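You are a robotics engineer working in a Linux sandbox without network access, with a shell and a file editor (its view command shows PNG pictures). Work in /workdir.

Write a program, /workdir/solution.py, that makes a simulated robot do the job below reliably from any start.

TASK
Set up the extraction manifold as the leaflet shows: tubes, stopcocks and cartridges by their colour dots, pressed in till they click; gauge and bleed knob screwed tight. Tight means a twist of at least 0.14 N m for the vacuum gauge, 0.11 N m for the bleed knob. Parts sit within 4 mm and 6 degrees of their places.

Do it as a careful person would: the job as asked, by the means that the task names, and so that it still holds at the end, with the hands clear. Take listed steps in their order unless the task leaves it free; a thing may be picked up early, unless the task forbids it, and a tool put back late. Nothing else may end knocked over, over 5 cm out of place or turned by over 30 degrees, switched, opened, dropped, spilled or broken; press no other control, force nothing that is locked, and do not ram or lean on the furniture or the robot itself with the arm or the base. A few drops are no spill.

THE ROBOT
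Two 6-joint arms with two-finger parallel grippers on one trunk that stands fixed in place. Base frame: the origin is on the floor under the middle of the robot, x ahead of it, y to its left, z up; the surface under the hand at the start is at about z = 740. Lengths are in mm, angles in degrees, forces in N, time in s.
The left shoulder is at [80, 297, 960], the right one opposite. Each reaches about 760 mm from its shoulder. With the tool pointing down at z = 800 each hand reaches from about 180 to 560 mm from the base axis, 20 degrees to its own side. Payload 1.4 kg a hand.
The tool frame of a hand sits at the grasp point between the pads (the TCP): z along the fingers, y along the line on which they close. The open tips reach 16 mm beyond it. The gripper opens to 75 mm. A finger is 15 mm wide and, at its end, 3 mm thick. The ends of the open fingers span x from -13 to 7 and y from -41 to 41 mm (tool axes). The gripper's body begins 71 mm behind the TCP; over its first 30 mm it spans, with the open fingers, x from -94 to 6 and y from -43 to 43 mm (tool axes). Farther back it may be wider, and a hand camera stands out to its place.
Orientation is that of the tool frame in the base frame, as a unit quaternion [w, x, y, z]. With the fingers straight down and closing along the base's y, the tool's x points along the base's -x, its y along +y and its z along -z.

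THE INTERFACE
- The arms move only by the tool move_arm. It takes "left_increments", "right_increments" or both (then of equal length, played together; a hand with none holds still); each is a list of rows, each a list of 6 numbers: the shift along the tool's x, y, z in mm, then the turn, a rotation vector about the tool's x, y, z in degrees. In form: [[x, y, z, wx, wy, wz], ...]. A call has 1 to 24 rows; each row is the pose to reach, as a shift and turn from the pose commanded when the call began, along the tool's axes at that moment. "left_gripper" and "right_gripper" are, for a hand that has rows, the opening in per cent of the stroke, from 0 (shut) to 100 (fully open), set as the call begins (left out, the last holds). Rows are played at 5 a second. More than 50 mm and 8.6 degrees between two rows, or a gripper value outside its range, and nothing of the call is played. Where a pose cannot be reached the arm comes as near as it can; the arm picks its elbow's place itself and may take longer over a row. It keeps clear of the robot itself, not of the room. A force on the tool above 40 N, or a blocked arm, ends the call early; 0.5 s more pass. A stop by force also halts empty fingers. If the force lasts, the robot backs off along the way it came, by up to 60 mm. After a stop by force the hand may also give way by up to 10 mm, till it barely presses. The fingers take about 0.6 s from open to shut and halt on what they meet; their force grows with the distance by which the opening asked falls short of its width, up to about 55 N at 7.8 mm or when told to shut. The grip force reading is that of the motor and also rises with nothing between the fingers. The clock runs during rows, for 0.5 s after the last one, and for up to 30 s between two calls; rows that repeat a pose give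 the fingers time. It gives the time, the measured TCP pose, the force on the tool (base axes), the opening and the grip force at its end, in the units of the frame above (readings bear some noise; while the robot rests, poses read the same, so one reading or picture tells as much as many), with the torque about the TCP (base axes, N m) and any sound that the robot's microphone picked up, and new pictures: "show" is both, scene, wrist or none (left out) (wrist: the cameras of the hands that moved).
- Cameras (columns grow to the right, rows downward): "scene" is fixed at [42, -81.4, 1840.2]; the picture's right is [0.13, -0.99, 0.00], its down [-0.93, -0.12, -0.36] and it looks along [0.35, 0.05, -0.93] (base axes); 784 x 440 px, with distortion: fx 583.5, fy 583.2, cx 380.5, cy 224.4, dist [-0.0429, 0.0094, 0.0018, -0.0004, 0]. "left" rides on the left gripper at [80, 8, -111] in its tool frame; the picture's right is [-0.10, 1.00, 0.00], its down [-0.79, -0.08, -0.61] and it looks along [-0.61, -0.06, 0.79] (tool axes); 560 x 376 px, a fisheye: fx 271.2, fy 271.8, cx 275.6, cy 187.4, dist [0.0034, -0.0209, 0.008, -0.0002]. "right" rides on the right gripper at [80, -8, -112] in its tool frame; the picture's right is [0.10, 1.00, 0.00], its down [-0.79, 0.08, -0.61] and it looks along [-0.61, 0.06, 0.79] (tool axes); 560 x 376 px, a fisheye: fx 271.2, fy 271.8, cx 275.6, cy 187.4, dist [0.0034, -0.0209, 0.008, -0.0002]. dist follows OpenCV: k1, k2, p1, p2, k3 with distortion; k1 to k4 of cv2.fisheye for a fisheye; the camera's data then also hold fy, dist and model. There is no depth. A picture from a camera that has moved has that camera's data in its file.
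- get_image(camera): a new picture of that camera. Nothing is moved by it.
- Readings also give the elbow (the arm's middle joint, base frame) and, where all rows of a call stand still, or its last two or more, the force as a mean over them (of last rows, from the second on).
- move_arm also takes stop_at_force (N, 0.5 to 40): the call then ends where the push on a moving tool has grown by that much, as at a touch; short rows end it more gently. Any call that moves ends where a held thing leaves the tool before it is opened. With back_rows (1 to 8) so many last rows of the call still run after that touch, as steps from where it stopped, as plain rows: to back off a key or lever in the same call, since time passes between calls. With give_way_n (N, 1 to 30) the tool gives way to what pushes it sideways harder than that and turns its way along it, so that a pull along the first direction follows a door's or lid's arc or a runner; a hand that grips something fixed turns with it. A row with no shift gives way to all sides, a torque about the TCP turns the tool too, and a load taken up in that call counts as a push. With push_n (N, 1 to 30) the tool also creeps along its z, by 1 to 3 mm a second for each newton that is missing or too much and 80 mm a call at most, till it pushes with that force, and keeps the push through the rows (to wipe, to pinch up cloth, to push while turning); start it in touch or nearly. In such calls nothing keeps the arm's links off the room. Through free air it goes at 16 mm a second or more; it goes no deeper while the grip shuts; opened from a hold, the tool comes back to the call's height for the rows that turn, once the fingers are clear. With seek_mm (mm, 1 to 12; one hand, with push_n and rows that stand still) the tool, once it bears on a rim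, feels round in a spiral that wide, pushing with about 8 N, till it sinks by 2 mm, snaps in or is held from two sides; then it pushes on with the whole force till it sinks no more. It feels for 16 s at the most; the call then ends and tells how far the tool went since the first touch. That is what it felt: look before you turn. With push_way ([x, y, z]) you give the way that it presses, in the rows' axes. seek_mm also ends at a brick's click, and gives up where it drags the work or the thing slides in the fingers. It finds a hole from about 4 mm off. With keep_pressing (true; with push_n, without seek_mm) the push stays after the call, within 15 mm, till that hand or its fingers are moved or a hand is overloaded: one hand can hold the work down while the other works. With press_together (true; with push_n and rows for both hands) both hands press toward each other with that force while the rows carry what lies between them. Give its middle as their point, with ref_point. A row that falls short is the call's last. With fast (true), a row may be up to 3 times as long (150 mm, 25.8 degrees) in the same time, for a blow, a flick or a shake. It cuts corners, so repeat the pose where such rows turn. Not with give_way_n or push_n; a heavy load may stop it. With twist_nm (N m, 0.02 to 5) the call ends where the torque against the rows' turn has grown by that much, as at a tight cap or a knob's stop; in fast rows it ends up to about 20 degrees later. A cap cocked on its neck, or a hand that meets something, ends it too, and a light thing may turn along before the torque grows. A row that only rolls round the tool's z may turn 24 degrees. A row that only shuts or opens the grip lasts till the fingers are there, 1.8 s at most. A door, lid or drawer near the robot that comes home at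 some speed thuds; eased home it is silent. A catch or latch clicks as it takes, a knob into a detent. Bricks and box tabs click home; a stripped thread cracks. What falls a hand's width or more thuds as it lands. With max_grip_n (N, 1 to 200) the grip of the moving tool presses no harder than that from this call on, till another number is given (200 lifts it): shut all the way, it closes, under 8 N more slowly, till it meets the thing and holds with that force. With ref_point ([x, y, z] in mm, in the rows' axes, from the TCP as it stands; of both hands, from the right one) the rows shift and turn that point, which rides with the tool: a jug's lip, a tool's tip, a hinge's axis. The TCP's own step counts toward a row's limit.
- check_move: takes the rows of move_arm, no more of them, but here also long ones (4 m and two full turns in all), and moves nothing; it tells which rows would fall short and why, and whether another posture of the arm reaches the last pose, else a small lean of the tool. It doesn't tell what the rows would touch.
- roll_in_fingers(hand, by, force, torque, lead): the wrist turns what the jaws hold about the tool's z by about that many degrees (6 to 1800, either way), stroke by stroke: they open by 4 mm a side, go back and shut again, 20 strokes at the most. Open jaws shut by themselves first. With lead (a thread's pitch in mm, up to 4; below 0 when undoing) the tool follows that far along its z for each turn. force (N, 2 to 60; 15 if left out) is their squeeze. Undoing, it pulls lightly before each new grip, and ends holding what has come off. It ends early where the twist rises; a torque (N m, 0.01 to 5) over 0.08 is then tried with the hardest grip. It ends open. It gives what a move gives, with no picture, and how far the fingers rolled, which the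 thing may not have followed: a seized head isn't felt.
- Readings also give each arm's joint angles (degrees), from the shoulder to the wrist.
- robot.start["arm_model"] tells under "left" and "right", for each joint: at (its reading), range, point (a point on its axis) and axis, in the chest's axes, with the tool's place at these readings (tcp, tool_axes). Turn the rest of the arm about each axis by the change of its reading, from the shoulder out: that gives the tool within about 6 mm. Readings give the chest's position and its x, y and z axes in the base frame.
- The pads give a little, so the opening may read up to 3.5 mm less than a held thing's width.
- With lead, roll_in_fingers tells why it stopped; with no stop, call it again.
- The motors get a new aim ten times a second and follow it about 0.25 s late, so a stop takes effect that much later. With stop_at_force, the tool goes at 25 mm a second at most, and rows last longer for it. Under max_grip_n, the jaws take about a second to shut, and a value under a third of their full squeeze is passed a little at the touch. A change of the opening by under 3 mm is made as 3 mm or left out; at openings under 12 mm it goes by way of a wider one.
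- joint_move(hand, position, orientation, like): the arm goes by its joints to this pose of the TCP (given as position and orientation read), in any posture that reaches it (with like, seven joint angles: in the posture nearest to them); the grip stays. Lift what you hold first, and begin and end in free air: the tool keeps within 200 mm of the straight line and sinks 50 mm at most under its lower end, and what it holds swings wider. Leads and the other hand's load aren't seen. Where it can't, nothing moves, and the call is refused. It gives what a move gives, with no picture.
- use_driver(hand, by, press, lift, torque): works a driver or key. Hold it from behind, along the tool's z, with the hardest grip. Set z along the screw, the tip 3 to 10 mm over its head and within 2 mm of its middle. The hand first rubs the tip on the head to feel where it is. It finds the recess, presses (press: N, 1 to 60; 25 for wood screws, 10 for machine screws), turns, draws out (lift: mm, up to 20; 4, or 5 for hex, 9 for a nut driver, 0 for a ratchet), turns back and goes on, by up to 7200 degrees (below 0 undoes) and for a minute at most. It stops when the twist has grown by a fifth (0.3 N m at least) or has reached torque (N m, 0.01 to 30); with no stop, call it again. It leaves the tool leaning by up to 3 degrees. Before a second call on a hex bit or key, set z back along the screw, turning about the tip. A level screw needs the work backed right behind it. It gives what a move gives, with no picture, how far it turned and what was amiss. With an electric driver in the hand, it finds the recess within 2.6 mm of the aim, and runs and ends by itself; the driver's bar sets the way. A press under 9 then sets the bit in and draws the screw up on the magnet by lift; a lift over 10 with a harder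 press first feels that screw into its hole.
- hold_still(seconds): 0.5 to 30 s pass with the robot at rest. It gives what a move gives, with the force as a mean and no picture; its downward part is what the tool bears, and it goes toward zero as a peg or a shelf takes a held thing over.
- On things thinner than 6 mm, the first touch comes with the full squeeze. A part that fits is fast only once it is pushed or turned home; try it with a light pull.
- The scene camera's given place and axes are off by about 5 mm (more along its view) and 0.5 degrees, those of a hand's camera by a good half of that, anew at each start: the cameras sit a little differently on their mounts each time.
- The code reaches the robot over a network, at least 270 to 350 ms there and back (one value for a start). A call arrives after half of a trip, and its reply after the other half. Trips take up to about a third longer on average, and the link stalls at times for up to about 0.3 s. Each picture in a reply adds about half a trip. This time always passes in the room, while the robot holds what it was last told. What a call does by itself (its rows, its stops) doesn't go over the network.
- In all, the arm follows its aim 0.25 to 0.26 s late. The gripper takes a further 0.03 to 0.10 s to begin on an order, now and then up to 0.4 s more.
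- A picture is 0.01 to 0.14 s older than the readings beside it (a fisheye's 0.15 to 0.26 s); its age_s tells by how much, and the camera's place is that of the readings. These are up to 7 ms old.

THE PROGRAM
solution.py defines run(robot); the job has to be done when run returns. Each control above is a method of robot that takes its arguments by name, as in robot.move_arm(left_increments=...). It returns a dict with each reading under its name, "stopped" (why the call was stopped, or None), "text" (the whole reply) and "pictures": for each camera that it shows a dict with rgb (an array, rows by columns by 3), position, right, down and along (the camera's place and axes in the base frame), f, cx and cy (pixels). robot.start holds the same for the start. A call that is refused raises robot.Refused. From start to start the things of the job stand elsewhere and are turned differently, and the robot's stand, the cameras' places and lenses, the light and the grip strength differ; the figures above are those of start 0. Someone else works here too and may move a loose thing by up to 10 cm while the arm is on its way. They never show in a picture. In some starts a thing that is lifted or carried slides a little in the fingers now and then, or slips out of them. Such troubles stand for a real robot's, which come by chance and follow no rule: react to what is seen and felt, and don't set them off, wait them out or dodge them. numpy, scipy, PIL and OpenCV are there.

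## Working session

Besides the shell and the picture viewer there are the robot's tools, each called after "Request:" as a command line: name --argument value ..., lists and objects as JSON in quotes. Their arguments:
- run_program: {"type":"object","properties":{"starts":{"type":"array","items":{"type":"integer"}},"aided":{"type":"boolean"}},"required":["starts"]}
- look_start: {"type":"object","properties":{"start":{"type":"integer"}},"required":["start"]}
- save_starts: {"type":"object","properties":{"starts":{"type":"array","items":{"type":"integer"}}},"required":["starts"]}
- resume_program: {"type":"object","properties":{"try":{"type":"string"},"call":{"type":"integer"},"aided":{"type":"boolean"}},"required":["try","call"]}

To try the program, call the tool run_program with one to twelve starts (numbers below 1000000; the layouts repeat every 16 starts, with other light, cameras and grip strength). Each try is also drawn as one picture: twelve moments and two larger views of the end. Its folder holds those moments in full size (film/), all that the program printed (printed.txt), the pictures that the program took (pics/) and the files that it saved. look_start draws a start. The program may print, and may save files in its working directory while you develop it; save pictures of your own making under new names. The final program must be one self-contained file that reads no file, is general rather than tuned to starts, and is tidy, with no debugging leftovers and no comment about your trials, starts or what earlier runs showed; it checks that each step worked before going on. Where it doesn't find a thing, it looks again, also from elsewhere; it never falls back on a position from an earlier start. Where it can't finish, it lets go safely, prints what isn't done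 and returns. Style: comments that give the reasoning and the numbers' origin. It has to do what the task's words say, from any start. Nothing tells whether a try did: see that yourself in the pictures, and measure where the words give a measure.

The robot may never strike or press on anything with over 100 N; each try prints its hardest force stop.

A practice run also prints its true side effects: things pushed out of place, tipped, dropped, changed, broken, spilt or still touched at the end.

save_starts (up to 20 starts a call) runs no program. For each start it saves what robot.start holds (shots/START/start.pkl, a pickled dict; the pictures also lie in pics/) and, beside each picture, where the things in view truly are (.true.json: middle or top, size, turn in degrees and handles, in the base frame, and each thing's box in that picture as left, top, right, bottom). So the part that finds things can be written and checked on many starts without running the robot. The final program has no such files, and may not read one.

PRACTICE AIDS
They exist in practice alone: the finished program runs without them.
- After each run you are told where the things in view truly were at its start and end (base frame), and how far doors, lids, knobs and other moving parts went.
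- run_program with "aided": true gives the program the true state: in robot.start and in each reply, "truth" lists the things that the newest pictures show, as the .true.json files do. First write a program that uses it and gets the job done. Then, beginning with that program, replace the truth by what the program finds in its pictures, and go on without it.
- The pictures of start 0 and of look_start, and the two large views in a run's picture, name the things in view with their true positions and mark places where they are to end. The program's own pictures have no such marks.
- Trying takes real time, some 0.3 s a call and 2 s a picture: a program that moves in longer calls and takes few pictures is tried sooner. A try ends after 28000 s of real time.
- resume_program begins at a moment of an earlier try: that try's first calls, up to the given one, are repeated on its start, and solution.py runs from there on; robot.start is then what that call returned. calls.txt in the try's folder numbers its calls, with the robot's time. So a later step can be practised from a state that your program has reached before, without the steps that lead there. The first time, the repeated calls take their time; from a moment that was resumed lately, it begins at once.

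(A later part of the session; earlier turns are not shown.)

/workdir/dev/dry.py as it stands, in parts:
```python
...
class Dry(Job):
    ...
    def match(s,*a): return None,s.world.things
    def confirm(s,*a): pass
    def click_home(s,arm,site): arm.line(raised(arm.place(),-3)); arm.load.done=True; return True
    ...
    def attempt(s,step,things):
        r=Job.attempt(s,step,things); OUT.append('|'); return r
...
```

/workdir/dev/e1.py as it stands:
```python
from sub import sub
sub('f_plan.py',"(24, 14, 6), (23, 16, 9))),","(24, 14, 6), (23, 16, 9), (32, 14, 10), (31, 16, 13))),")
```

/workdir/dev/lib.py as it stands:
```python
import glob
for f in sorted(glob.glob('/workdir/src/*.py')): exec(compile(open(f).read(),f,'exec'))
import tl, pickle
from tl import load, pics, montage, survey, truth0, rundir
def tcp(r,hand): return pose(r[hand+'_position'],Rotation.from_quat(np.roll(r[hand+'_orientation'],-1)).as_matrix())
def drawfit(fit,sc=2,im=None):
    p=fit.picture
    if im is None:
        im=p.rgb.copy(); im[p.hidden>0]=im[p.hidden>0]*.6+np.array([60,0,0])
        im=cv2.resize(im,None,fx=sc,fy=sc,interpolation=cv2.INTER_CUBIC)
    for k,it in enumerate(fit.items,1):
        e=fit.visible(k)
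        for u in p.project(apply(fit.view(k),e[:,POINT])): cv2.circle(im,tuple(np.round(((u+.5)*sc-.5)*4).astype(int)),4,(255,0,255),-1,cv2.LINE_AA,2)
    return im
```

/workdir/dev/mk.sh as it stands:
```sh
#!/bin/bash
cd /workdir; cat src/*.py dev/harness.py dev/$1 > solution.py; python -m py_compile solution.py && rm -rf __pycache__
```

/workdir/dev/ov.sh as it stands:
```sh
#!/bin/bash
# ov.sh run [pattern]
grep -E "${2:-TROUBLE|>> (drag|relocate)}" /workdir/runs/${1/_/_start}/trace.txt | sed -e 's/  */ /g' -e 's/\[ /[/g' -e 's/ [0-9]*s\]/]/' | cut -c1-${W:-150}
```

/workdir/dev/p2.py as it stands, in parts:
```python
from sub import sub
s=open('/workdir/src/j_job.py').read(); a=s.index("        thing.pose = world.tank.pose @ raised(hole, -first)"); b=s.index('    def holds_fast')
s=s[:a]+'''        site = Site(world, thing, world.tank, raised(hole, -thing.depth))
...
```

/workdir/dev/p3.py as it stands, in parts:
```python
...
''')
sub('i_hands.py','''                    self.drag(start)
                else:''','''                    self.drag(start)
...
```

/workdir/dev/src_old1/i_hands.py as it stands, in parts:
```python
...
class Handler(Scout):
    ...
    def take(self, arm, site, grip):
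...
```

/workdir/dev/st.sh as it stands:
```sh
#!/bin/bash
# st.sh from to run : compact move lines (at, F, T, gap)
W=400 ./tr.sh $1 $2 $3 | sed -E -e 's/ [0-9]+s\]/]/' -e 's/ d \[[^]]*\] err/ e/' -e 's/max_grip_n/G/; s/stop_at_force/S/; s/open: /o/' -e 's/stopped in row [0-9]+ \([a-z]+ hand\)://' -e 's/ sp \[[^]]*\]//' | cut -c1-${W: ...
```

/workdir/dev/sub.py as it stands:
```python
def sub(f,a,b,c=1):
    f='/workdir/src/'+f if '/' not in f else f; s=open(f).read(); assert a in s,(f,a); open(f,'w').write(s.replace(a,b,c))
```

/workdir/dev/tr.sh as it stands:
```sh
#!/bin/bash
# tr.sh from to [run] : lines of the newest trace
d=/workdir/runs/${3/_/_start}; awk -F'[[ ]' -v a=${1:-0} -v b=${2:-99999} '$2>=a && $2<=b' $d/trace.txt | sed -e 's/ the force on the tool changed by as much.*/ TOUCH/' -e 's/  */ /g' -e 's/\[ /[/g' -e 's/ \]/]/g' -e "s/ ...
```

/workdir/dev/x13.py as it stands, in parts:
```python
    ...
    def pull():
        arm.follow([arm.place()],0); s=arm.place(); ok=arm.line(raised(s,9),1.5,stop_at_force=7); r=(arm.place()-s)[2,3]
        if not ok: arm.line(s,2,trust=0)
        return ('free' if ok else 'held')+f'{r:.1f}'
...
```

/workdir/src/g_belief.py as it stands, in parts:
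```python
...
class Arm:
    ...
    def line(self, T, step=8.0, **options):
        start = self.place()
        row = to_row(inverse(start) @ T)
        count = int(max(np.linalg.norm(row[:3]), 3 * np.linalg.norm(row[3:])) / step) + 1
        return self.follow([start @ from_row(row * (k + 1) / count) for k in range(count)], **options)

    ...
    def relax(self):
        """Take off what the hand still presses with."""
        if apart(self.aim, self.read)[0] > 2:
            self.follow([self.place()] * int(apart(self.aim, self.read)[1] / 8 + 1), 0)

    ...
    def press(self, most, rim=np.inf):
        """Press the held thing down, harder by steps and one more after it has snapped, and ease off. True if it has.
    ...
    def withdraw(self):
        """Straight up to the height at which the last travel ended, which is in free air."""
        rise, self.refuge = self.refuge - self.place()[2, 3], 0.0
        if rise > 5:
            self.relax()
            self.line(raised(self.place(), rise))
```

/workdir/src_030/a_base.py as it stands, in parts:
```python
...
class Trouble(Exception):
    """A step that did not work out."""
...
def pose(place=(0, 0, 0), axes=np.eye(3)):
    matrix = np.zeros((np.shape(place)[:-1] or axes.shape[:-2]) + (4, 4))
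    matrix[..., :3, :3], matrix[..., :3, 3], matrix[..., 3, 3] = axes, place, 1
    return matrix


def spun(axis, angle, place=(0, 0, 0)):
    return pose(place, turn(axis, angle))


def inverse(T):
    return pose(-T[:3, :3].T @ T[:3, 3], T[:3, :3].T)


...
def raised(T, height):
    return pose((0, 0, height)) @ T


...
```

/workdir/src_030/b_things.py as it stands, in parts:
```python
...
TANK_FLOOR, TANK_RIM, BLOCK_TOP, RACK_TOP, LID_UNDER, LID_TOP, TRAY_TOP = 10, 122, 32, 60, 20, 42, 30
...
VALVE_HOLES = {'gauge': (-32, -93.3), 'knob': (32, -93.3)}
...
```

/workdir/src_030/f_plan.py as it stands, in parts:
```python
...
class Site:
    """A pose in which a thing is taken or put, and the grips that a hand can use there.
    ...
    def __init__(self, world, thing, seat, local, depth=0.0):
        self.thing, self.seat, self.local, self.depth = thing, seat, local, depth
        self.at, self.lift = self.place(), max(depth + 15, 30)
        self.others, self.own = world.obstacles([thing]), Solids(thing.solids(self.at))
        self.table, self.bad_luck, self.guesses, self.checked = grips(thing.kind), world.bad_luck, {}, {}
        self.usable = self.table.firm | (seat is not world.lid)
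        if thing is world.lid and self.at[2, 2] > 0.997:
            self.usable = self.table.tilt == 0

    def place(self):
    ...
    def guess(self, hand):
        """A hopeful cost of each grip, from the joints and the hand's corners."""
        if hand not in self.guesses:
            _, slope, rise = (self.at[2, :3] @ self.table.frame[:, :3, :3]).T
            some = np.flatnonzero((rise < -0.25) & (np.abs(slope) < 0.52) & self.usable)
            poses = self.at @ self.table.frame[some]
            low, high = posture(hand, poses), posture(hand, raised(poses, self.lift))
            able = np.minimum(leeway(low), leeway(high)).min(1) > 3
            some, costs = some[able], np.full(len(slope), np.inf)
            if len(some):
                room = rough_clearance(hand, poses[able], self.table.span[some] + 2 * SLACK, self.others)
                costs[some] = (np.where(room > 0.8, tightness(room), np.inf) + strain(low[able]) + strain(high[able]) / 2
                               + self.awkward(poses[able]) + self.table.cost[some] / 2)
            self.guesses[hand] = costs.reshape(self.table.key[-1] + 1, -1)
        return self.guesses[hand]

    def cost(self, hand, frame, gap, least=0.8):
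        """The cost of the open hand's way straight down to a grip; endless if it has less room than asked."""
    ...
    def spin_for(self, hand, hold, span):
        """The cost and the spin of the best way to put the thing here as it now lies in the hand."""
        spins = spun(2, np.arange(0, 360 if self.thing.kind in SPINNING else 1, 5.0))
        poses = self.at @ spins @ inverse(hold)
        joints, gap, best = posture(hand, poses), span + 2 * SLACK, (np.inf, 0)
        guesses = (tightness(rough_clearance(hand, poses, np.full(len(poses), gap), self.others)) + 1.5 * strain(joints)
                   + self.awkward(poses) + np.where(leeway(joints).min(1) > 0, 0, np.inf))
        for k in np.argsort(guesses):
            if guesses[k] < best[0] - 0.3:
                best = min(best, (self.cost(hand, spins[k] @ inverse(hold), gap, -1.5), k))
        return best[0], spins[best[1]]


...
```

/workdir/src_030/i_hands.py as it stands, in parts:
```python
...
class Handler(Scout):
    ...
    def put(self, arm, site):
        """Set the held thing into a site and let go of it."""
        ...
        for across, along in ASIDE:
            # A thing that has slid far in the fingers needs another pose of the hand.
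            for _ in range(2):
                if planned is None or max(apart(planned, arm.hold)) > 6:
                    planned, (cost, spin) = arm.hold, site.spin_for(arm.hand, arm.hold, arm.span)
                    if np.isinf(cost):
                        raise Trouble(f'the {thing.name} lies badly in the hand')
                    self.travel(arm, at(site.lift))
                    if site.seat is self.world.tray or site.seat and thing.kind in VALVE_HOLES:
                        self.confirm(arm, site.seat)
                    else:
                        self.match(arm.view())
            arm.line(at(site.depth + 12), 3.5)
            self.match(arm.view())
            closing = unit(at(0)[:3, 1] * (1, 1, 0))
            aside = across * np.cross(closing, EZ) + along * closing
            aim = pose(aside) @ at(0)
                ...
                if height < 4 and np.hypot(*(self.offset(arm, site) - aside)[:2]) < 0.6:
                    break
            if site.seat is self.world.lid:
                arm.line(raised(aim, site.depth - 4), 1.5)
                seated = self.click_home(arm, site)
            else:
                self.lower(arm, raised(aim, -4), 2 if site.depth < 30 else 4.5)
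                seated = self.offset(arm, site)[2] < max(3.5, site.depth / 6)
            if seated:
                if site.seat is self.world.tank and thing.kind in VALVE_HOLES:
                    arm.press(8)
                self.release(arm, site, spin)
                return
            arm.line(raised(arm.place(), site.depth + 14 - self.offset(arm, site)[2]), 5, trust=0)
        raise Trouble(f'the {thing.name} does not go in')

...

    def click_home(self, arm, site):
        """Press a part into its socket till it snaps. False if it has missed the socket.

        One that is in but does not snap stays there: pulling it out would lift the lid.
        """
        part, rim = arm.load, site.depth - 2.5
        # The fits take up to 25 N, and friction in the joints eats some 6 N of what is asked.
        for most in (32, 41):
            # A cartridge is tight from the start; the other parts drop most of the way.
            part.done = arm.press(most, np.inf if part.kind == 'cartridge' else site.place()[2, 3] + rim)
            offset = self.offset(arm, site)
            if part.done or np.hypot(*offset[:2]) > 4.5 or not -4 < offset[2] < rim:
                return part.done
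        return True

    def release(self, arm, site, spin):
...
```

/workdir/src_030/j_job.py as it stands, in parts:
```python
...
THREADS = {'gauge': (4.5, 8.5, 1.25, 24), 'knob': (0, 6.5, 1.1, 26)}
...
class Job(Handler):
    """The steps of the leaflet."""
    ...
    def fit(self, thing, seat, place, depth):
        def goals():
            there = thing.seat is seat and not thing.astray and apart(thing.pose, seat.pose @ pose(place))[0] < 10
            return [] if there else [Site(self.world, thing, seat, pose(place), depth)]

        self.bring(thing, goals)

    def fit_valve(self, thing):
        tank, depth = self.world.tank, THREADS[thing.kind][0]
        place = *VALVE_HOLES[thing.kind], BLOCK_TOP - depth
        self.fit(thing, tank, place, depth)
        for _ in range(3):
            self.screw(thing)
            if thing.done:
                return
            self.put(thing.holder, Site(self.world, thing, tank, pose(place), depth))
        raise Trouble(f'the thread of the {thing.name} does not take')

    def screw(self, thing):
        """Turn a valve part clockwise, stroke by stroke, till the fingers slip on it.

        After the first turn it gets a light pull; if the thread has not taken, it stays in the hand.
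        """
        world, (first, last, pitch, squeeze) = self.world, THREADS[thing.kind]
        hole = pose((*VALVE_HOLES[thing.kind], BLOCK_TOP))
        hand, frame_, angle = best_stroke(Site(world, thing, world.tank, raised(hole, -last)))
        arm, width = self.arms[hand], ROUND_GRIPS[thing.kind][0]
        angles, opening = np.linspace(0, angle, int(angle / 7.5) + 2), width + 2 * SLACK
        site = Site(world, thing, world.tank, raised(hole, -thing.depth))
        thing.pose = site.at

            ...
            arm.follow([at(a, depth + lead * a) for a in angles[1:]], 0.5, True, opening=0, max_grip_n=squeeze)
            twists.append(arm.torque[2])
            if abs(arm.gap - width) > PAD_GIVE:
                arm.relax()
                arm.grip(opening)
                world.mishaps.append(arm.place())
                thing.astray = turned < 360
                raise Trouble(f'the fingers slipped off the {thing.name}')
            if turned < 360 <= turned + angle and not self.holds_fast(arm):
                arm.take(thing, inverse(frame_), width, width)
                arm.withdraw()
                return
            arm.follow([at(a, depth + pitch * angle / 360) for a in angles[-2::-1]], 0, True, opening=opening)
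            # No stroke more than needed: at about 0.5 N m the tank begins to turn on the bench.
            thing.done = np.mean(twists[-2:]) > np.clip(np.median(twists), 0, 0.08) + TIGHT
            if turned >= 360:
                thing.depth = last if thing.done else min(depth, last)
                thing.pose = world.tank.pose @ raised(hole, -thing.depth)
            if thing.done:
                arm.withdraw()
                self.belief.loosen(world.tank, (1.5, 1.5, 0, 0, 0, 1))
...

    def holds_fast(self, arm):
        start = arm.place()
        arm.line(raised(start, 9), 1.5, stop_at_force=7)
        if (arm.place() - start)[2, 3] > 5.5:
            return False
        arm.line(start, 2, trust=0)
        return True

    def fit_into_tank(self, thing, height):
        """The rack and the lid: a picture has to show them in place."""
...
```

```bash
cd /workdir/dev; W=170 ./st.sh 178 218 032_89 | grep -v offset; for r in 024_34 024_42; do ./ov.sh $r 'TROUBLE|screw|put knob' | head -12; done
```

```text
[178] r 2 e [-1.4 0.9 -0.7] 0.6 at [416.9 -155.6 802.3] F [3.5 0.4 -5.2] T [14 19 -2] gap 24.4 
[179] r 1 e [-0.5 0.2 -0.] 0.3 at [416.7 -156.1 802.3] F [-0.9 0. -0.4] T [1 0 0] gap 24.4 
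[180] r 7 e [-0.1 0.8 0.9] 0.2 at [416.9 -156. 812.1] F [1.8 1.4 -1.4] T [-1 1 -1] gap 24.8 {S: 7}
[181] r 1 e [-1.4 0.5 0.5] 0.2 at [416.9 -156.1 811.9] F [0.6 0.1 -0.4] T [3 -1 0] gap 24.4 
[182] look r d [-0.7 -0.7 -0. 0. 0. -0.1] tank:40/85 tray:227/60 leaflet:29/66 HELD [-0.1 -0. 0. 0.3 0.3 -0.] 32 0.91
[183] r 3 e [0.9 0. 0.6] 0.1 at [418.9 -156.9 806.9] F [-0.2 0.1 0.1] T [-2 -1 0] gap 24.4 
[184] r 2 e [0.3 -0.2 0.4] 0.2 at [418.4 -157.3 804.7] F [-0.9 0.1 0.5] T [0 -1 2] gap 24.4 
[185] r 1 e [-0.5 0.2 -1.3] 0.4 at [417.5 -156.7 802.1] F [0.4 0.4 -4.] T [20 -14 0] gap 24.4 
[186] r 3 e [-0.1 -0.2 4.3] 0.2 at [417.8 -156.8 801.6] F [-2.5 -0.9 4.2] T [-1 12 -3] gap 24.4 {S: 6}  TOUCH
[187] r 2 e [-0.5 -0.3 0.8] 0.7 at [417.3 -156.4 801.1] F [-4.3 -1.9 10.2] T [-2 20 6] gap 24.4 
[188] r 1 e [0. -0. 0.4] 0.5 at [417.3 -156.4 801.4] F [-5.1 -0.6 11.1] T [-3 25 -3] gap 24.4 
[189] r 6 e [0.2 1. -0.8] 0.5 at [417.7 -155.8 809.5] F [-1.6 -1.1 -0.2] T [1 -2 1] gap 24.4 {S: 7}
[190] r 8 e [1. -0. -1.5] 0.6 at [419. -156.9 809.8] F [-2.5 -1.2 -0.2] T [1 -1 -2] gap 24.4 
[191] look r d [-0.1 -0.6 0.4 -0.1 0.1 0.1] lid:49/64 tank:39/85 leaflet:31/74 HELD [-0. -0. 0. 0.3 0.4 0.] 33 0.92
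[192] r 3 e [-0.5 -0.5 -0.5] 0.2 at [417.1 -157.7 805.8] F [-0.2 0. 0.2] T [-3 -2 -1] gap 24.4 
[193] r 1 e [-0.7 -0.2 0.5] 0.1 at [416.9 -157.3 804.8] F [0.7 -1. 0.2] T [-2 0 -1] gap 24.4 
[194] r 1 e [0.6 0.1 0.6] 0.1 at [418.1 -156.9 803.9] F [-1.2 0.4 -0.1] T [-1 0 -2] gap 24.4 
[195] r 4 e [-0.4 0.1 4.2] 0.3 at [417.1 -156.9 801.5] F [-2.6 -2.1 3.1] T [14 -17 7] gap 24.4 {S: 6}  TOUCH
[196] r 4 e [-1. -0.3 0.3] 0.4 at [416.3 -155.9 800.7] F [-6. -2.4 7.3] T [28 3 0] gap 24.4 
[197] r 1 e [0.1 -0.3 0.1] 0.3 at [416.2 -155.8 800.8] F [-5.6 -1.5 5.2] T [17 -11 5] gap 24.4 
[198] r 7 e [-0.3 1. -8.] 0.2 at [416.3 -155.6 801.8] F [0.8 -0.3 -1.4] T [4 -4 3] gap 24.4 {S: 7}  TOUCH
[199] r 1 e [-0. 0.4 0.9] 0.2 at [416.2 -155.4 801.7] F [0.7 -1.9 -1.2] T [16 -2 3] gap 24.4 
[200] r 1 e [-0.1 0.1 0.] 0.0 at [416.1 -155.3 801.7] F [0.7 -2. -1.5] T [19 -3 4] gap 24.4 
[201] r 7 e [-0.2 0.3 -8.8] 0.2 at [416.1 -155.4 801.9] F [1.4 -0.2 -2.7] T [8 -4 2] gap 24.4 {S: 7}  TOUCH
[202] r 1 e [0.1 0.1 0.3] 0.1 at [416. -154.9 802.] F [0.4 -0.9 -4.4] T [13 -16 1] gap 24.4 
[203] r 1 e [-0. 0. -0.] 0.2 at [416.1 -155.3 802.] F [1.3 -0.8 -3.6] T [21 -3 1] gap 24.4 
[204] r 6 e [-0.5 0.5 -9.1] 0.4 at [415.5 -154.4 801.9] F [1.1 -0.2 -2.] T [0 -8 1] gap 24.4 {S: 7}  TOUCH
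[205] r 1 e [-0.7 0.9 -0.1] 0.4 at [415.5 -154.4 801.9] F [0.8 -0.4 -1.3] T [3 -8 0] gap 24.4 
[206] r 5 e [-1. 1. -1.] 0.4 at [416.6 -156.2 801.8] F [0.5 -0.6 -3.6] T [33 -18 -7] gap 24.4 
[207] r 1 e [0.1 -0.3 -0.1] 0.2 at [416.7 -156.5 801.7] F [1. -0.2 -2.5] T [3 -7 -5] gap 24.4 
[208] r 7 e [-0.1 0.2 -8.8] 0.1 at [416.9 -156.9 801.9] F [1.7 0.5 -0.7] T [0 14 -3] gap 24.4 {S: 7}  TOUCH
[209] r 1 e [-0.4 1.1 -0.] 0.1 at [416.8 -156.6 801.7] F [0.9 -0.9 2.] T [8 14 1] gap 24.4 
[210] r 1 e [-0.9 1. -0.7] 0.5 at [416.7 -156.2 802.1] F [3. -0.3 -3.] T [18 5 2] gap 24.4 
[211] r 1 e [-0.2 0.4 0.3] 0.1 at [416.5 -155.8 802.4] F [2.5 -2. -5.1] T [29 -2 0] gap 24.4 
[212] r 6 e [-0.6 0.2 -9.1] 0.2 at [416.1 -155.9 802.3] F [0.8 -0.3 -1.3] T [10 -6 6] gap 24.4 {S: 7}  TOUCH
[213] r 1 e [-0.9 0.9 -0.3] 0.2 at [415.9 -155.4 802.1] F [1. -0.1 1.2] T [6 14 -4] gap 24.4 
[214] r 1 e [-1.3 0.8 -0.7] 0.4 at [416.3 -156.4 802.1] F [0.1 -0.1 0.] T [15 6 0] gap 24.4 
[215] r 1 e [-0.9 1.4 0.1] 0.2 at [416.1 -156.6 802.2] F [2.6 0.7 -1.4] T [6 22 3] gap 24.4 
[216] r 7 e [0. 0.1 -9.] 0.0 at [416.2 -156.5 802.2] F [1.2 -0.8 -4.1] T [12 6 0] gap 24.4 {S: 7}  TOUCH
[217] r 1 e [0.1 -0. 0.] 0.0 at [416.1 -156.5 802.2] F [0.6 0.4 -3.7] T [15 -1 4] gap 24.4 
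[88] CHECKPOINT screw gauge
[88] >> screw gauge
[137] TROUBLE the knob was not seen where it had been
[139] TROUBLE the right arm falls short
[146] >> put knob@tank[32. -93.3 32. ]
[161] CHECKPOINT screw knob
[161] >> screw knob
[206] TROUBLE the knob is no longer in its hole
[212] CHECKPOINT screw knob
[212] >> screw knob
[222] TROUBLE the knob is no longer in its hole
[228] CHECKPOINT screw knob
[78] CHECKPOINT screw gauge
[78] >> screw gauge
[121] >> put knob@tank[32. -93.3 32. ]
[134] CHECKPOINT screw knob
[134] >> screw knob
[183] TROUBLE the knob is no longer in its hole
[190] CHECKPOINT screw knob
[190] >> screw knob
[200] TROUBLE the knob is no longer in its hole
[207] CHECKPOINT screw knob
[207] >> screw knob
[217] TROUBLE the knob is no longer in its hole
```

```bash
cd /workdir/dev; cat > p11.py <<'E'
from sub import sub
f='f_plan.py'
sub(f,'''        self.usable = self.table.firm | (seat is not world.lid)
''','''        self.usable = self.table.firm | (seat is not world.lid)
        # A valve part is turned by so much before it is let go of, so the hand needs room for that.
        self.twist = 20 * (seat is world.tank and thing.kind in VALVE_HOLES)
''')
sub(f,'''            self.guesses[hand] = costs.reshape(self.table.key[-1] + 1, -1)
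''','''            costs = costs.reshape(self.table.key[-1] + 1, -1)
            self.guesses[hand] = np.maximum(costs, np.roll(costs, self.twist // 10, 1))
''')
sub(f,'''        for k in np.argsort(guesses):
            if guesses[k] < best[0] - 0.3:
                best = min(best, (self.cost(hand, spins[k] @ inverse(hold), gap, -1.5), k))
''','''        guesses = np.maximum(guesses, np.roll(guesses, self.twist // 5))
        for k in np.argsort(guesses):
            if guesses[k] < best[0] - 0.3:
                best = min(best, (max(self.cost(hand, spins[j] @ inverse(hold), gap, -1.5) for j in {k, k - self.twist // 5}), k))
''')
f='i_hands.py'
sub(f,'''            if seated:
                if site.seat is self.world.tank and thing.kind in VALVE_HOLES:
                    arm.press(8)
                self.release(arm, site, spin)
''','''            if seated and (not site.twist or self.start_thread(arm, site)):
                self.release(arm, site, spun(2, -site.twist) @ spin)
''')
sub(f,'''                    if site.seat is self.world.tray or site.seat and thing.kind in VALVE_HOLES:''','''                    if site.seat is self.world.tray or site.twist:''')
sub(f,'''    def click_home(self''','''    def start_thread(self, arm, site):
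        """Press a valve part into its hole and turn it a little. True if it then holds against a light pull."""
        arm.press(8)
        arm.relax()
        turned = arm.place() @ arm.hold @ spun(2, -site.twist) @ inverse(arm.hold)
        arm.line(raised(turned, -0.5), 12, trust=0)
        arm.line(raised(turned, 9), 1.5, trust=0, stop_at_force=7)
        return (arm.place() - turned)[2, 3] < 4.5 and arm.line(turned, 2, trust=0)

    def click_home(self''')
f='j_job.py'
sub(f,'''        tank, depth = self.world.tank, THREADS[thing.kind][0]
        place = *VALVE_HOLES[thing.kind], BLOCK_TOP - depth
        self.fit(thing, tank, place, depth)
        for _ in range(3):
            self.screw(thing)
            if thing.done:
                return
            self.put(thing.holder, Site(self.world, thing, tank, pose(place), depth))
        raise Trouble(f'the thread of the {thing.name} does not take')
''','''        depth = THREADS[thing.kind][0]
        self.fit(thing, self.world.tank, (*VALVE_HOLES[thing.kind], BLOCK_TOP - depth), depth)
        self.screw(thing)
''')
sub(f,'''till the fingers slip on it.

        After the first turn it gets a light pull; if the thread has not taken, it stays in the hand.
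        """''','''till the fingers slip on it."""''')
sub(f,'''            if turned < 360 <= turned + angle and not self.holds_fast(arm):
                arm.take(thing, inverse(frame_), width, width)
                arm.withdraw()
                return
''','')
sub(f,'''    def holds_fast(self, arm):
        start = arm.place()
        arm.line(raised(start, 9), 1.5, stop_at_force=7)
        if (arm.place() - start)[2, 3] > 5.5:
            return False
        arm.line(start, 2, trust=0)
        return True

''','')
E
python p11.py; grep -n "40 N\|above 40\|stopped" ../runs/030_start89/trace.txt | grep -v "changed by" | cut -c1-330
```

```text
446:[313 2992s] l 1 d [-2.5 -5.1  6.5] err [-1.1 -5.1  7. ] 1.6 at [361.9 344.7 766.1] F [-0.3  0.1 -0.2] T [ 0 -1  2] gap 13.5 {'max_grip_n': 200, 'open': 0.0} stopped in row 1 (left hand): the force on the tool passed its limit at 40 N (the readings are from after the stop); the commanded pose is now the mea
```

```bash
cd /workdir/dev; W=190 ./st.sh 305 322 030_89; grep -h "passed its limit" ../runs/02[6-9]_*/trace.txt | sed 's/d \[.*at \[/at [/; s/(the readings.*//' | cut -c1-220; grep -l "passed its limit" ../runs/02[6-9]_*/trace.txt
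```

```text
[305] r 9 e [0.6 -0.3 -0.7] 0.1 at [503.9 -26.3 924.9] F [-3.6 -0.7 -0.4] T [1 -3 -1] gap 32.3 
[305] >> seize purple cartridge@bench[324.4 318.6 747.2] left lean60 tilt0 h45
[306] r 23 e [-2.4 1.4 -0.8] 0.4 at [349.4 -519.5 975.9] F [-0.6 1.3 0.1] T [0 -5 -1] gap 32.3 
[307] r 8 e [-0.9 0.5 -0.] 0.2 at [275.1 -556.9 976.7] F [0.2 -0.2 -0.1] T [-2 2 2] gap 32.3 
[308] l 17 e [0.8 -0.4 2.3] 0.4 at [364.2 349.5 791.4] F [0.8 0.5 0.2] T [2 4 1] gap 37.0 {o37.0}
[309] look l d [-0.6 -0.2 0.5 -0.1 -0.1 0.1] tray:146/83 purple_cartridge:53/100
[310] l 3 e [-1.5 0.4 -0.1] 0.2 at [361.5 350. 777.] F [0.4 0.1 0.] T [-2 1 0] gap 37.0 
[311] look l d [0.1 -0.1 0.1 -0. -0. 0.] tray:119/84 purple_cartridge:52/98
[312] l 5 e [1.4 -0. 0.5] 0.2 at [364.3 349.6 759.5] F [-1.9 -0.6 0.8] T [-1 -3 0] gap 37.0 {S: 6}
[313] l 1 e [-1.1 -5.1 7.] 1.6 at [361.9 344.7 766.1] F [-0.3 0.1 -0.2] T [0 -1 2] gap 13.5 {G: 200, o0.0}  the force on the tool passed its limit at 40 N (the readings are from after the st
[314] l 4 e [0.6 0.2 -1.9] 0.2 at [362.5 344.9 794.2] F [0.6 -0.7 -0.5] T [2 0 -2] gap 13.5 
[314] >> put purple cartridge@tray[-105. 48. 4.]
[315] l 13 e [-0.4 0. 0.1] 0.5 at [384.4 379.4 809.3] F [-0.9 -0.5 0.] T [-3 0 3] gap 13.5 
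[316] l 13 e [0.2 0.7 -1.1] 0.4 at [478.9 308.4 860.4] F [1.1 0.2 -0.6] T [2 -1 1] gap 13.5 
[317] l 6 e [-0.5 -0.9 -0.9] 0.5 at [421.6 250.2 835.6] F [-0.1 -0.1 -0.3] T [2 5 -2] gap 13.5 
[318] look l d [0.1 -0.3 0. 0. -0.1 -0.] tray:181/63 HELD [-0.6 0.1 3.2 0.4 -6.1 0.] 21 0.55
[319] l 4 e [-0.9 0.5 -0.5] 0.5 at [422.2 252.1 833.5] F [0.1 -0.1 -1.] T [4 0 5] gap 13.5 
[320] look l d [0. -0. -0.1 -0. 0. -0.] tray:237/68 leaflet:46/81 HELD [-0. -0.1 -0.4 -0.4 -0. -0.] 18 0.47
[321] l 1 e [0. 0. 1.6] 0.4 at [423.1 251.8 833.] F [-0.4 0.5 0.3] T [1 0 4] gap 13.5 
[322] look l d [0. 0.2 -0.1 -0. -0. -0.] tray:243/69 leaflet:46/81 HELD [-0.1 -0.2 -0.4 -0.3 -0.4 -0.] 18 0.49
[172 1134s] r 3 at [ 376.1 -133.9  835.4] F [-1.7 -0.5  5.2] T [-26 -27 -10] gap 31.5  stopped in row 3 (right hand): the force on the tool passed its limit at 40 N 
[202 1273s] r 7 at [ 374.2 -133.8  832.4] F [-3.  -0.3  3.8] T [-16 -17  -9] gap 31.5 {'stop_at_force': 6} stopped in row 2 (right hand): the force on the tool passed its limit at 49 N 
[232 1421s] r 3 at [ 376.3 -136.1  835.4] F [-0.8 -1.   4.7] T [-21 -26  -7] gap 31.6  stopped in row 3 (right hand): the force on the tool passed its limit at 45 N 
[450 1751s] l 1 at [334.5  89.2 767.3] F [0.1 0.7 3.7] T [-3 -2 -4] gap 0.0 {'max_grip_n': 25, 'open': 0.0} stopped in row 1 (left hand): the force on the tool passed its limit at 40 N 
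[430 1634s] r 7 at [339.6 -42.8 812.5] F [-0.5 -0.5  0.2] T [-4 -7  0] gap 27.4  stopped in row 3 (right hand): the force on the tool passed its limit at 44 N 
[494 1522s] l 1 at [530.8  22.2 802.7] F [ 3.  -0.4  0.7] T [-1 -4 -6] gap 11.2 {'max_grip_n': 200, 'open': 0.0} heard: thud stopped in row 1 (left hand): the force on the tool passed its limit at 40 N 
../runs/026_start50/trace.txt
../runs/028_start2/trace.txt
../runs/028_start7/trace.txt
../runs/029_start8/trace.txt
```

```bash
cd /workdir/dev; export OMP_NUM_THREADS=1; sed -i 's/^    def confirm(s,\*a): pass/    def confirm(s,*a): pass\n    def start_thread(s,arm,site): Job.start_thread(s,arm,site); arm.line(raised(arm.place(),-9)); return True/' dry.py; python dry.py 0 1 2 3 4 5 6 7 > o1.txt 2>&1 & python dry.py 8 9 10 11 12 13 14 15 > o2.txt 2>&1; wait; cat o1.txt o2.txt | sed 's/<[^>]*>//g' | awk '{s=$0; sub(/\|.*/,"",s); print s, ($0 ~ /!|Not done|LIMIT|Trace/ ? $0 : "ok")}' | cut -c1-600; cat > x14.py <<'E'
MAXT=8; MAXS=2500
def body(job): job.attempt(job.fit_valve,[job.world.gauge,job.world.knob]); print([(t.done,job.reasons.get(t)) for t in (job.world.gauge,job.world.knob)])
Job.finish=lambda s:None
E
./mk.sh x14.py
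```

```text
0 gau:r25h30  screw:r80@40 kno:r25h22  screw:r120@40  ok
1 gau:r20h30  screw:l30@-10 kno:r20h22  screw:l20@0  ok
2 gau:r15h37(15)  screw:l90@40 kno:r-20h22  screw:r110@40  ok
3 gau:r45t-10h30(24)  screw:r90@40 kno:r25h22  screw:r120@40  ok
4 gau:l40h30  screw:l100@40 kno:r35h22  screw:r110@40  ok
5 gau:l40h30  screw:r50@-20 kno:r20h25  screw:r30@0  ok
6 gau:r-95h30>bench[280.  44.]^0  gau:l65h30  screw:r90@40 kno:l35h22  screw:r120@40  ok
7 gau:r20h30  screw:r40@-30 kno:l30h22  screw:l30@40  ok
8 gau:r25h30  screw:r90@40 kno:r-130h18(15)>bench[320. -18.]^0  kno:r55h22  screw:r120@40  ok
9 gau:r30t10h30  screw:r90@40 kno:r45h22  screw:r130@40  ok
10 gau:l25h30  screw:l100@40 kno:l30h22  screw:r110@40  ok
11 gau:r25h30  screw:l90@40 kno:r25h22  screw:r120@40  ok
12 gau:r25h30  screw:r100@50 kno:r140h18>bench[284.  12.]^0  kno:l50h25  screw:r120@40  ok
13 gau:l20h30  screw:l90@40 kno:r25h22  screw:r110@40  ok
14 gau:r25h30  screw:r90@40 kno:r50h22  screw:r120@40  ok
15 gau:r20h30  screw:r20@-10 kno:r-5h22  screw:r20@0  ok
```

Request:
run_program --starts '[1,2,6,7,15,89]' --aided true

```text
start 1: the program ran to its end; ended at 847 s after 363 calls; force stops 0; side effects: none; picture: runs/033_start1/film.png
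truly, at the start (base frame, mm): manifold rack middle [404.0, -276.0, 794.0], turned 4.0 degrees; manifold lid middle [564.0, -378.0, 761.0], turned -172.0 degrees; red collection tube middle [377.0, 203.0, 794.0], turned -95.0 degrees; yellow collection tube middle [369.0, 119.0, 794.0], turned -95.0 degrees; green collection tube middle [385.0, 286.0, 794.0], turned -95.0 degrees; blue collection tube middle [373.0, 161.0, 794.0], turned -95.0 degrees; purple collection tube middle [381.0, 245.0, 794.0], turned -95.0 degrees; red stopcock middle [275.0, 170.0, 779.0], turned -95.0 degrees; red extraction cartridge middle [334.0, 249.0, 781.0], turned -95.0 degrees; yellow stopcock middle [287.0, 296.0, 779.0], turned -95.0 degrees; yellow extraction cartridge middle [326.0, 166.0, 781.0], turned -95.0 degrees; green stopcock middle [271.0, 129.0, 779.0], turned -95.0 degrees; green extraction cartridge middle [330.0, 207.0, 781.0], turned -95.0 degrees; blue stopcock middle [283.0, 254.0, 779.0], turned -95.0 degrees; blue extraction cartridge middle [322.0, 124.0, 781.0], turned -95.0 degrees; purple stopcock middle [279.0, 212.0, 779.0], turned -95.0 degrees
truly, at the end (base frame, mm): manifold rack middle [404.0, -276.0, 794.0], turned 4.0 degrees; manifold lid middle [564.0, -378.0, 761.0], turned -172.0 degrees; red collection tube middle [377.0, 203.0, 794.0], turned -95.0 degrees; yellow collection tube middle [369.0, 119.0, 794.0], turned -95.0 degrees; green collection tube middle [385.0, 286.0, 794.0], turned -95.0 degrees; blue collection tube middle [373.0, 161.0, 794.0], turned -95.0 degrees; purple collection tube middle [381.0, 245.0, 794.0], turned -95.0 degrees; red stopcock middle [275.0, 170.0, 779.0], turned -95.0 degrees; red extraction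 cartridge middle [334.0, 249.0, 781.0], turned -95.0 degrees; yellow stopcock middle [287.0, 296.0, 779.0], turned -95.0 degrees; yellow extraction cartridge middle [326.0, 166.0, 781.0], turned -95.0 degrees; green stopcock middle [271.0, 129.0, 779.0], turned -95.0 degrees; green extraction cartridge middle [330.0, 207.0, 781.0], turned -95.0 degrees; blue stopcock middle [283.0, 254.0, 779.0], turned -95.0 degrees; blue extraction cartridge middle [322.0, 124.0, 781.0], turned -95.0 degrees; purple stopcock middle [279.0, 212.0, 779.0], turned -95.0 degrees
[(np.True_, None), (np.True_, Trouble('the tank was not seen where it had been'))]
calls 364 real 1319s cpu 49s troubles 1

start 2: the program ran to its end; ended at 600 s after 204 calls; force stops 0; side effects: none; picture: runs/033_start2/film.png
truly, at the start (base frame, mm): manifold rack middle [392.0, -434.0, 794.0], turned -84.0 degrees; manifold lid middle [640.0, -442.0, 761.0], turned 157.0 degrees; red collection tube middle [532.0, 219.0, 794.0], turned -70.0 degrees; yellow collection tube middle [561.0, 140.0, 794.0], turned -70.0 degrees; green collection tube middle [504.0, 298.0, 794.0], turned -70.0 degrees; blue collection tube middle [547.0, 180.0, 794.0], turned -70.0 degrees; purple collection tube middle [518.0, 259.0, 794.0], turned -70.0 degrees; red stopcock middle [453.0, 146.0, 779.0], turned -70.0 degrees; red extraction cartridge middle [473.0, 242.0, 781.0], turned -70.0 degrees; yellow stopcock middle [411.0, 264.0, 779.0], turned -70.0 degrees; yellow extraction cartridge middle [502.0, 163.0, 781.0], turned -70.0 degrees; green stopcock middle [468.0, 106.0, 779.0], turned -70.0 degrees; green extraction cartridge middle [487.0, 203.0, 781.0], turned -70.0 degrees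; blue stopcock middle [425.0, 225.0, 779.0], turned -70.0 degrees; blue extraction cartridge middle [516.0, 124.0, 781.0], turned -70.0 degrees; purple stopcock middle [439.0, 185.0, 779.0], turned -70.0 degrees
truly, at the end (base frame, mm): manifold rack middle [392.0, -434.0, 794.0], turned -84.0 degrees; manifold lid middle [640.0, -442.0, 761.0], turned 157.0 degrees; red collection tube middle [532.0, 219.0, 794.0], turned -70.0 degrees; yellow collection tube middle [561.0, 140.0, 794.0], turned -70.0 degrees; green collection tube middle [504.0, 298.0, 794.0], turned -70.0 degrees; blue collection tube middle [547.0, 180.0, 794.0], turned -70.0 degrees; purple collection tube middle [518.0, 259.0, 794.0], turned -70.0 degrees; red stopcock middle [453.0, 146.0, 779.0], turned -70.0 degrees; red extraction cartridge middle [473.0, 242.0, 781.0], turned -70.0 degrees; yellow stopcock middle [411.0, 264.0, 779.0], turned -70.0 degrees; yellow extraction cartridge middle [502.0, 163.0, 781.0], turned -70.0 degrees; green stopcock middle [468.0, 106.0, 779.0], turned -70.0 degrees; green extraction cartridge middle [487.0, 203.0, 781.0], turned -70.0 degrees; blue stopcock middle [425.0, 225.0, 779.0], turned -70.0 degrees; blue extraction cartridge middle [516.0, 124.0, 781.0], turned -70.0 degrees; purple stopcock middle [439.0, 185.0, 779.0], turned -70.0 degrees
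[(np.True_, None), (np.True_, None)]
calls 205 real 908s cpu 41s troubles 0

start 6: the program ran to its end; ended at 714 s after 234 calls; force stops 0; side effects: none; picture: runs/033_start6/film.png
truly, at the start (base frame, mm): manifold rack middle [433.0, -443.0, 794.0], turned -96.0 degrees; manifold lid middle [640.0, -530.0, 761.0], turned -144.0 degrees; red collection tube middle [506.0, 160.0, 794.0], turned -77.0 degrees; yellow collection tube middle [525.0, 78.0, 794.0], turned -77.0 degrees; green collection tube middle [487.0, 242.0, 794.0], turned -77.0 degrees; blue collection tube middle [516.0, 119.0, 794.0], turned -77.0 degrees; purple collection tube middle [497.0, 201.0, 794.0], turned -77.0 degrees; red stopcock middle [419.0, 97.0, 779.0], turned -77.0 degrees; red extraction cartridge middle [450.0, 190.0, 781.0], turned -77.0 degrees; yellow stopcock middle [391.0, 220.0, 779.0], turned -77.0 degrees; yellow extraction cartridge middle [469.0, 108.0, 781.0], turned -77.0 degrees; green stopcock middle [428.0, 56.0, 779.0], turned -77.0 degrees; green extraction cartridge middle [459.0, 149.0, 781.0], turned -77.0 degrees; blue stopcock middle [400.0, 179.0, 779.0], turned -77.0 degrees; blue extraction cartridge middle [478.0, 67.0, 781.0], turned -77.0 degrees; purple stopcock middle [409.0, 138.0, 779.0], turned -77.0 degrees
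truly, at the end (base frame, mm): manifold rack middle [433.0, -443.0, 794.0], turned -96.0 degrees; manifold lid middle [640.0, -530.0, 761.0], turned -144.0 degrees; red collection tube middle [506.0, 160.0, 794.0], turned -77.0 degrees; yellow collection tube middle [525.0, 78.0, 794.0], turned -77.0 degrees; green collection tube middle [487.0, 242.0, 794.0], turned -77.0 degrees; blue collection tube middle [516.0, 119.0, 794.0], turned -77.0 degrees; purple collection tube middle [497.0, 201.0, 794.0], turned -77.0 degrees; red stopcock middle [419.0, 97.0, 779.0], turned -77.0 degrees; red extraction cartridge middle [450.0, 190.0, 781.0], turned -77.0 degrees; yellow stopcock middle [391.0, 220.0, 779.0], turned -77.0 degrees; yellow extraction cartridge middle [469.0, 108.0, 781.0], turned -77.0 degrees; green stopcock middle [428.0, 56.0, 779.0], turned -77.0 degrees; green extraction cartridge middle [459.0, 149.0, 781.0], turned -77.0 degrees; blue stopcock middle [400.0, 179.0, 779.0], turned -77.0 degrees; blue extraction cartridge middle [478.0, 67.0, 781.0], turned -77.0 degrees; purple stopcock middle [409.0, 138.0, 779.0], turned -77.0 degrees
[(np.True_, None), (np.True_, None)]
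calls 235 real 1085s cpu 78s troubles 0

start 7: the program ran to its end; ended at 742 s after 322 calls; force stops 0; side effects: none; picture: runs/033_start7/film.png
truly, at the start (base frame, mm): manifold rack middle [265.0, -474.0, 794.0], turned 167.0 degrees; manifold lid middle [463.0, -386.0, 761.0], turned -85.0 degrees; red collection tube middle [376.0, 185.0, 794.0], turned -117.0 degrees; yellow collection tube middle [338.0, 110.0, 794.0], turned -117.0 degrees; green collection tube middle [414.0, 260.0, 794.0], turned -117.0 degrees; blue collection tube middle [357.0, 147.0, 794.0], turned -117.0 degrees; purple collection tube middle [395.0, 222.0, 794.0], turned -117.0 degrees; red stopcock middle [268.0, 192.0, 779.0], turned -117.0 degrees; red extraction cartridge middle [352.0, 244.0, 781.0], turned -117.0 degrees; yellow stopcock middle [325.0, 305.0, 779.0], turned -117.0 degrees; yellow extraction cartridge middle [314.0, 169.0, 781.0], turned -117.0 degrees; green stopcock middle [250.0, 155.0, 779.0], turned -117.0 degrees; green extraction cartridge middle [333.0, 206.0, 781.0], turned -117.0 degrees; blue stopcock middle [306.0, 267.0, 779.0], turned -117.0 degrees; blue extraction cartridge middle [295.0, 131.0, 781.0], turned -117.0 degrees; purple stopcock middle [287.0, 230.0, 779.0], turned -117.0 degrees
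truly, at the end (base frame, mm): manifold rack middle [265.0, -474.0, 794.0], turned 167.0 degrees; manifold lid middle [463.0, -386.0, 761.0], turned -85.0 degrees; red collection tube middle [376.0, 185.0, 794.0], turned -117.0 degrees; yellow collection tube middle [338.0, 110.0, 794.0], turned -117.0 degrees; green collection tube middle [414.0, 260.0, 794.0], turned -117.0 degrees; blue collection tube middle [357.0, 147.0, 794.0], turned -117.0 degrees; purple collection tube middle [395.0, 222.0, 794.0], turned -117.0 degrees; red stopcock middle [268.0, 192.0, 779.0], turned -117.0 degrees; red extraction cartridge middle [352.0, 244.0, 781.0], turned -117.0 degrees; yellow stopcock middle [325.0, 305.0, 779.0], turned -117.0 degrees; yellow extraction cartridge middle [314.0, 169.0, 781.0], turned -117.0 degrees; green stopcock middle [250.0, 155.0, 779.0], turned -117.0 degrees; green extraction cartridge middle [333.0, 206.0, 781.0], turned -117.0 degrees; blue stopcock middle [306.0, 267.0, 779.0], turned -117.0 degrees; blue extraction cartridge middle [295.0, 131.0, 781.0], turned -117.0 degrees; purple stopcock middle [287.0, 230.0, 779.0], turned -117.0 degrees
[(np.True_, None), (np.True_, None)]
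calls 323 real 1240s cpu 37s troubles 0

start 15: the program ran to its end; ended at 993 s after 489 calls; force stops 0; side effects: none; picture: runs/033_start15/film.png
truly, at the start (base frame, mm): manifold rack middle [344.0, -433.0, 794.0], turned 95.0 degrees; manifold lid middle [517.0, -518.0, 761.0], turned 87.0 degrees; red collection tube middle [335.0, 123.0, 794.0], turned -122.0 degrees; yellow collection tube middle [290.0, 52.0, 794.0], turned -122.0 degrees; green collection tube middle [379.0, 194.0, 794.0], turned -122.0 degrees; blue collection tube middle [312.0, 88.0, 794.0], turned -122.0 degrees; purple collection tube middle [357.0, 159.0, 794.0], turned -122.0 degrees; red stopcock middle [228.0, 141.0, 779.0], turned -122.0 degrees; red extraction cartridge middle [316.0, 184.0, 781.0], turned -122.0 degrees; yellow stopcock middle [295.0, 247.0, 779.0], turned -122.0 degrees; yellow extraction cartridge middle [272.0, 113.0, 781.0], turned -122.0 degrees; green stopcock middle [206.0, 105.0, 779.0], turned -122.0 degrees; green extraction cartridge middle [294.0, 149.0, 781.0], turned -122.0 degrees; blue stopcock middle [273.0, 212.0, 779.0], turned -122.0 degrees; blue extraction cartridge middle [249.0, 78.0, 781.0], turned -122.0 degrees; purple stopcock middle [251.0, 176.0, 779.0], turned -122.0 degrees
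truly, at the end (base frame, mm): manifold rack middle [344.0, -433.0, 794.0], turned 95.0 degrees; manifold lid middle [517.0, -518.0, 761.0], turned 87.0 degrees; red collection tube middle [335.0, 123.0, 794.0], turned -122.0 degrees; yellow collection tube middle [290.0, 52.0, 794.0], turned -122.0 degrees; green collection tube middle [379.0, 194.0, 794.0], turned -122.0 degrees; blue collection tube middle [312.0, 88.0, 794.0], turned -122.0 degrees; purple collection tube middle [357.0, 159.0, 794.0], turned -122.0 degrees; red stopcock middle [228.0, 141.0, 779.0], turned -122.0 degrees; red extraction cartridge middle [316.0, 184.0, 781.0], turned -122.0 degrees; yellow stopcock middle [295.0, 247.0, 779.0], turned -122.0 degrees; yellow extraction cartridge middle [272.0, 113.0, 781.0], turned -122.0 degrees; green stopcock middle [206.0, 105.0, 779.0], turned -122.0 degrees; green extraction cartridge middle [294.0, 149.0, 781.0], turned -122.0 degrees; blue stopcock middle [273.0, 212.0, 779.0], turned -122.0 degrees; blue extraction cartridge middle [249.0, 78.0, 781.0], turned -122.0 degrees; purple stopcock middle [251.0, 176.0, 779.0], turned -122.0 degrees
[(np.True_, None), (np.True_, None)]
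calls 490 real 1553s cpu 63s troubles 1

start 89: the program ran to its end; ended at 608 s after 197 calls; force stops 0; side effects: none; picture: runs/033_start89/film.png
truly, at the start (base frame, mm): manifold rack middle [408.0, -457.0, 794.0], turned -163.0 degrees; manifold lid middle [651.0, -383.0, 761.0], turned -93.0 degrees; red collection tube middle [428.0, 171.0, 794.0], turned -94.0 degrees; yellow collection tube middle [422.0, 87.0, 794.0], turned -94.0 degrees; green collection tube middle [435.0, 255.0, 794.0], turned -94.0 degrees; blue collection tube middle [425.0, 129.0, 794.0], turned -94.0 degrees; purple collection tube middle [432.0, 213.0, 794.0], turned -94.0 degrees; red stopcock middle [326.0, 137.0, 779.0], turned -94.0 degrees; red extraction cartridge middle [384.0, 217.0, 781.0], turned -94.0 degrees; yellow stopcock middle [336.0, 262.0, 779.0], turned -94.0 degrees; yellow extraction cartridge middle [377.0, 133.0, 781.0], turned -94.0 degrees; green stopcock middle [323.0, 95.0, 779.0], turned -94.0 degrees; green extraction cartridge middle [381.0, 175.0, 781.0], turned -94.0 degrees; blue stopcock middle [333.0, 220.0, 779.0], turned -94.0 degrees; blue extraction cartridge middle [374.0, 91.0, 781.0], turned -94.0 degrees; purple stopcock middle [329.0, 178.0, 779.0], turned -94.0 degrees
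truly, at the end (base frame, mm): manifold rack middle [408.0, -457.0, 794.0], turned -163.0 degrees; manifold lid middle [651.0, -383.0, 761.0], turned -93.0 degrees; red collection tube middle [428.0, 171.0, 794.0], turned -94.0 degrees; yellow collection tube middle [422.0, 87.0, 794.0], turned -94.0 degrees; green collection tube middle [435.0, 255.0, 794.0], turned -94.0 degrees; blue collection tube middle [425.0, 129.0, 794.0], turned -94.0 degrees; purple collection tube middle [432.0, 213.0, 794.0], turned -94.0 degrees; red stopcock middle [326.0, 137.0, 779.0], turned -94.0 degrees; red extraction cartridge middle [384.0, 217.0, 781.0], turned -94.0 degrees; yellow stopcock middle [336.0, 262.0, 779.0], turned -94.0 degrees; yellow extraction cartridge middle [377.0, 133.0, 781.0], turned -94.0 degrees; green stopcock middle [323.0, 95.0, 779.0], turned -94.0 degrees; green extraction cartridge middle [381.0, 175.0, 781.0], turned -94.0 degrees; blue stopcock middle [333.0, 220.0, 779.0], turned -94.0 degrees; blue extraction cartridge middle [374.0, 91.0, 781.0], turned -94.0 degrees; purple stopcock middle [329.0, 178.0, 779.0], turned -94.0 degrees
[(np.True_, None), (np.True_, None)]
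calls 198 real 995s cpu 51s troubles 0
```

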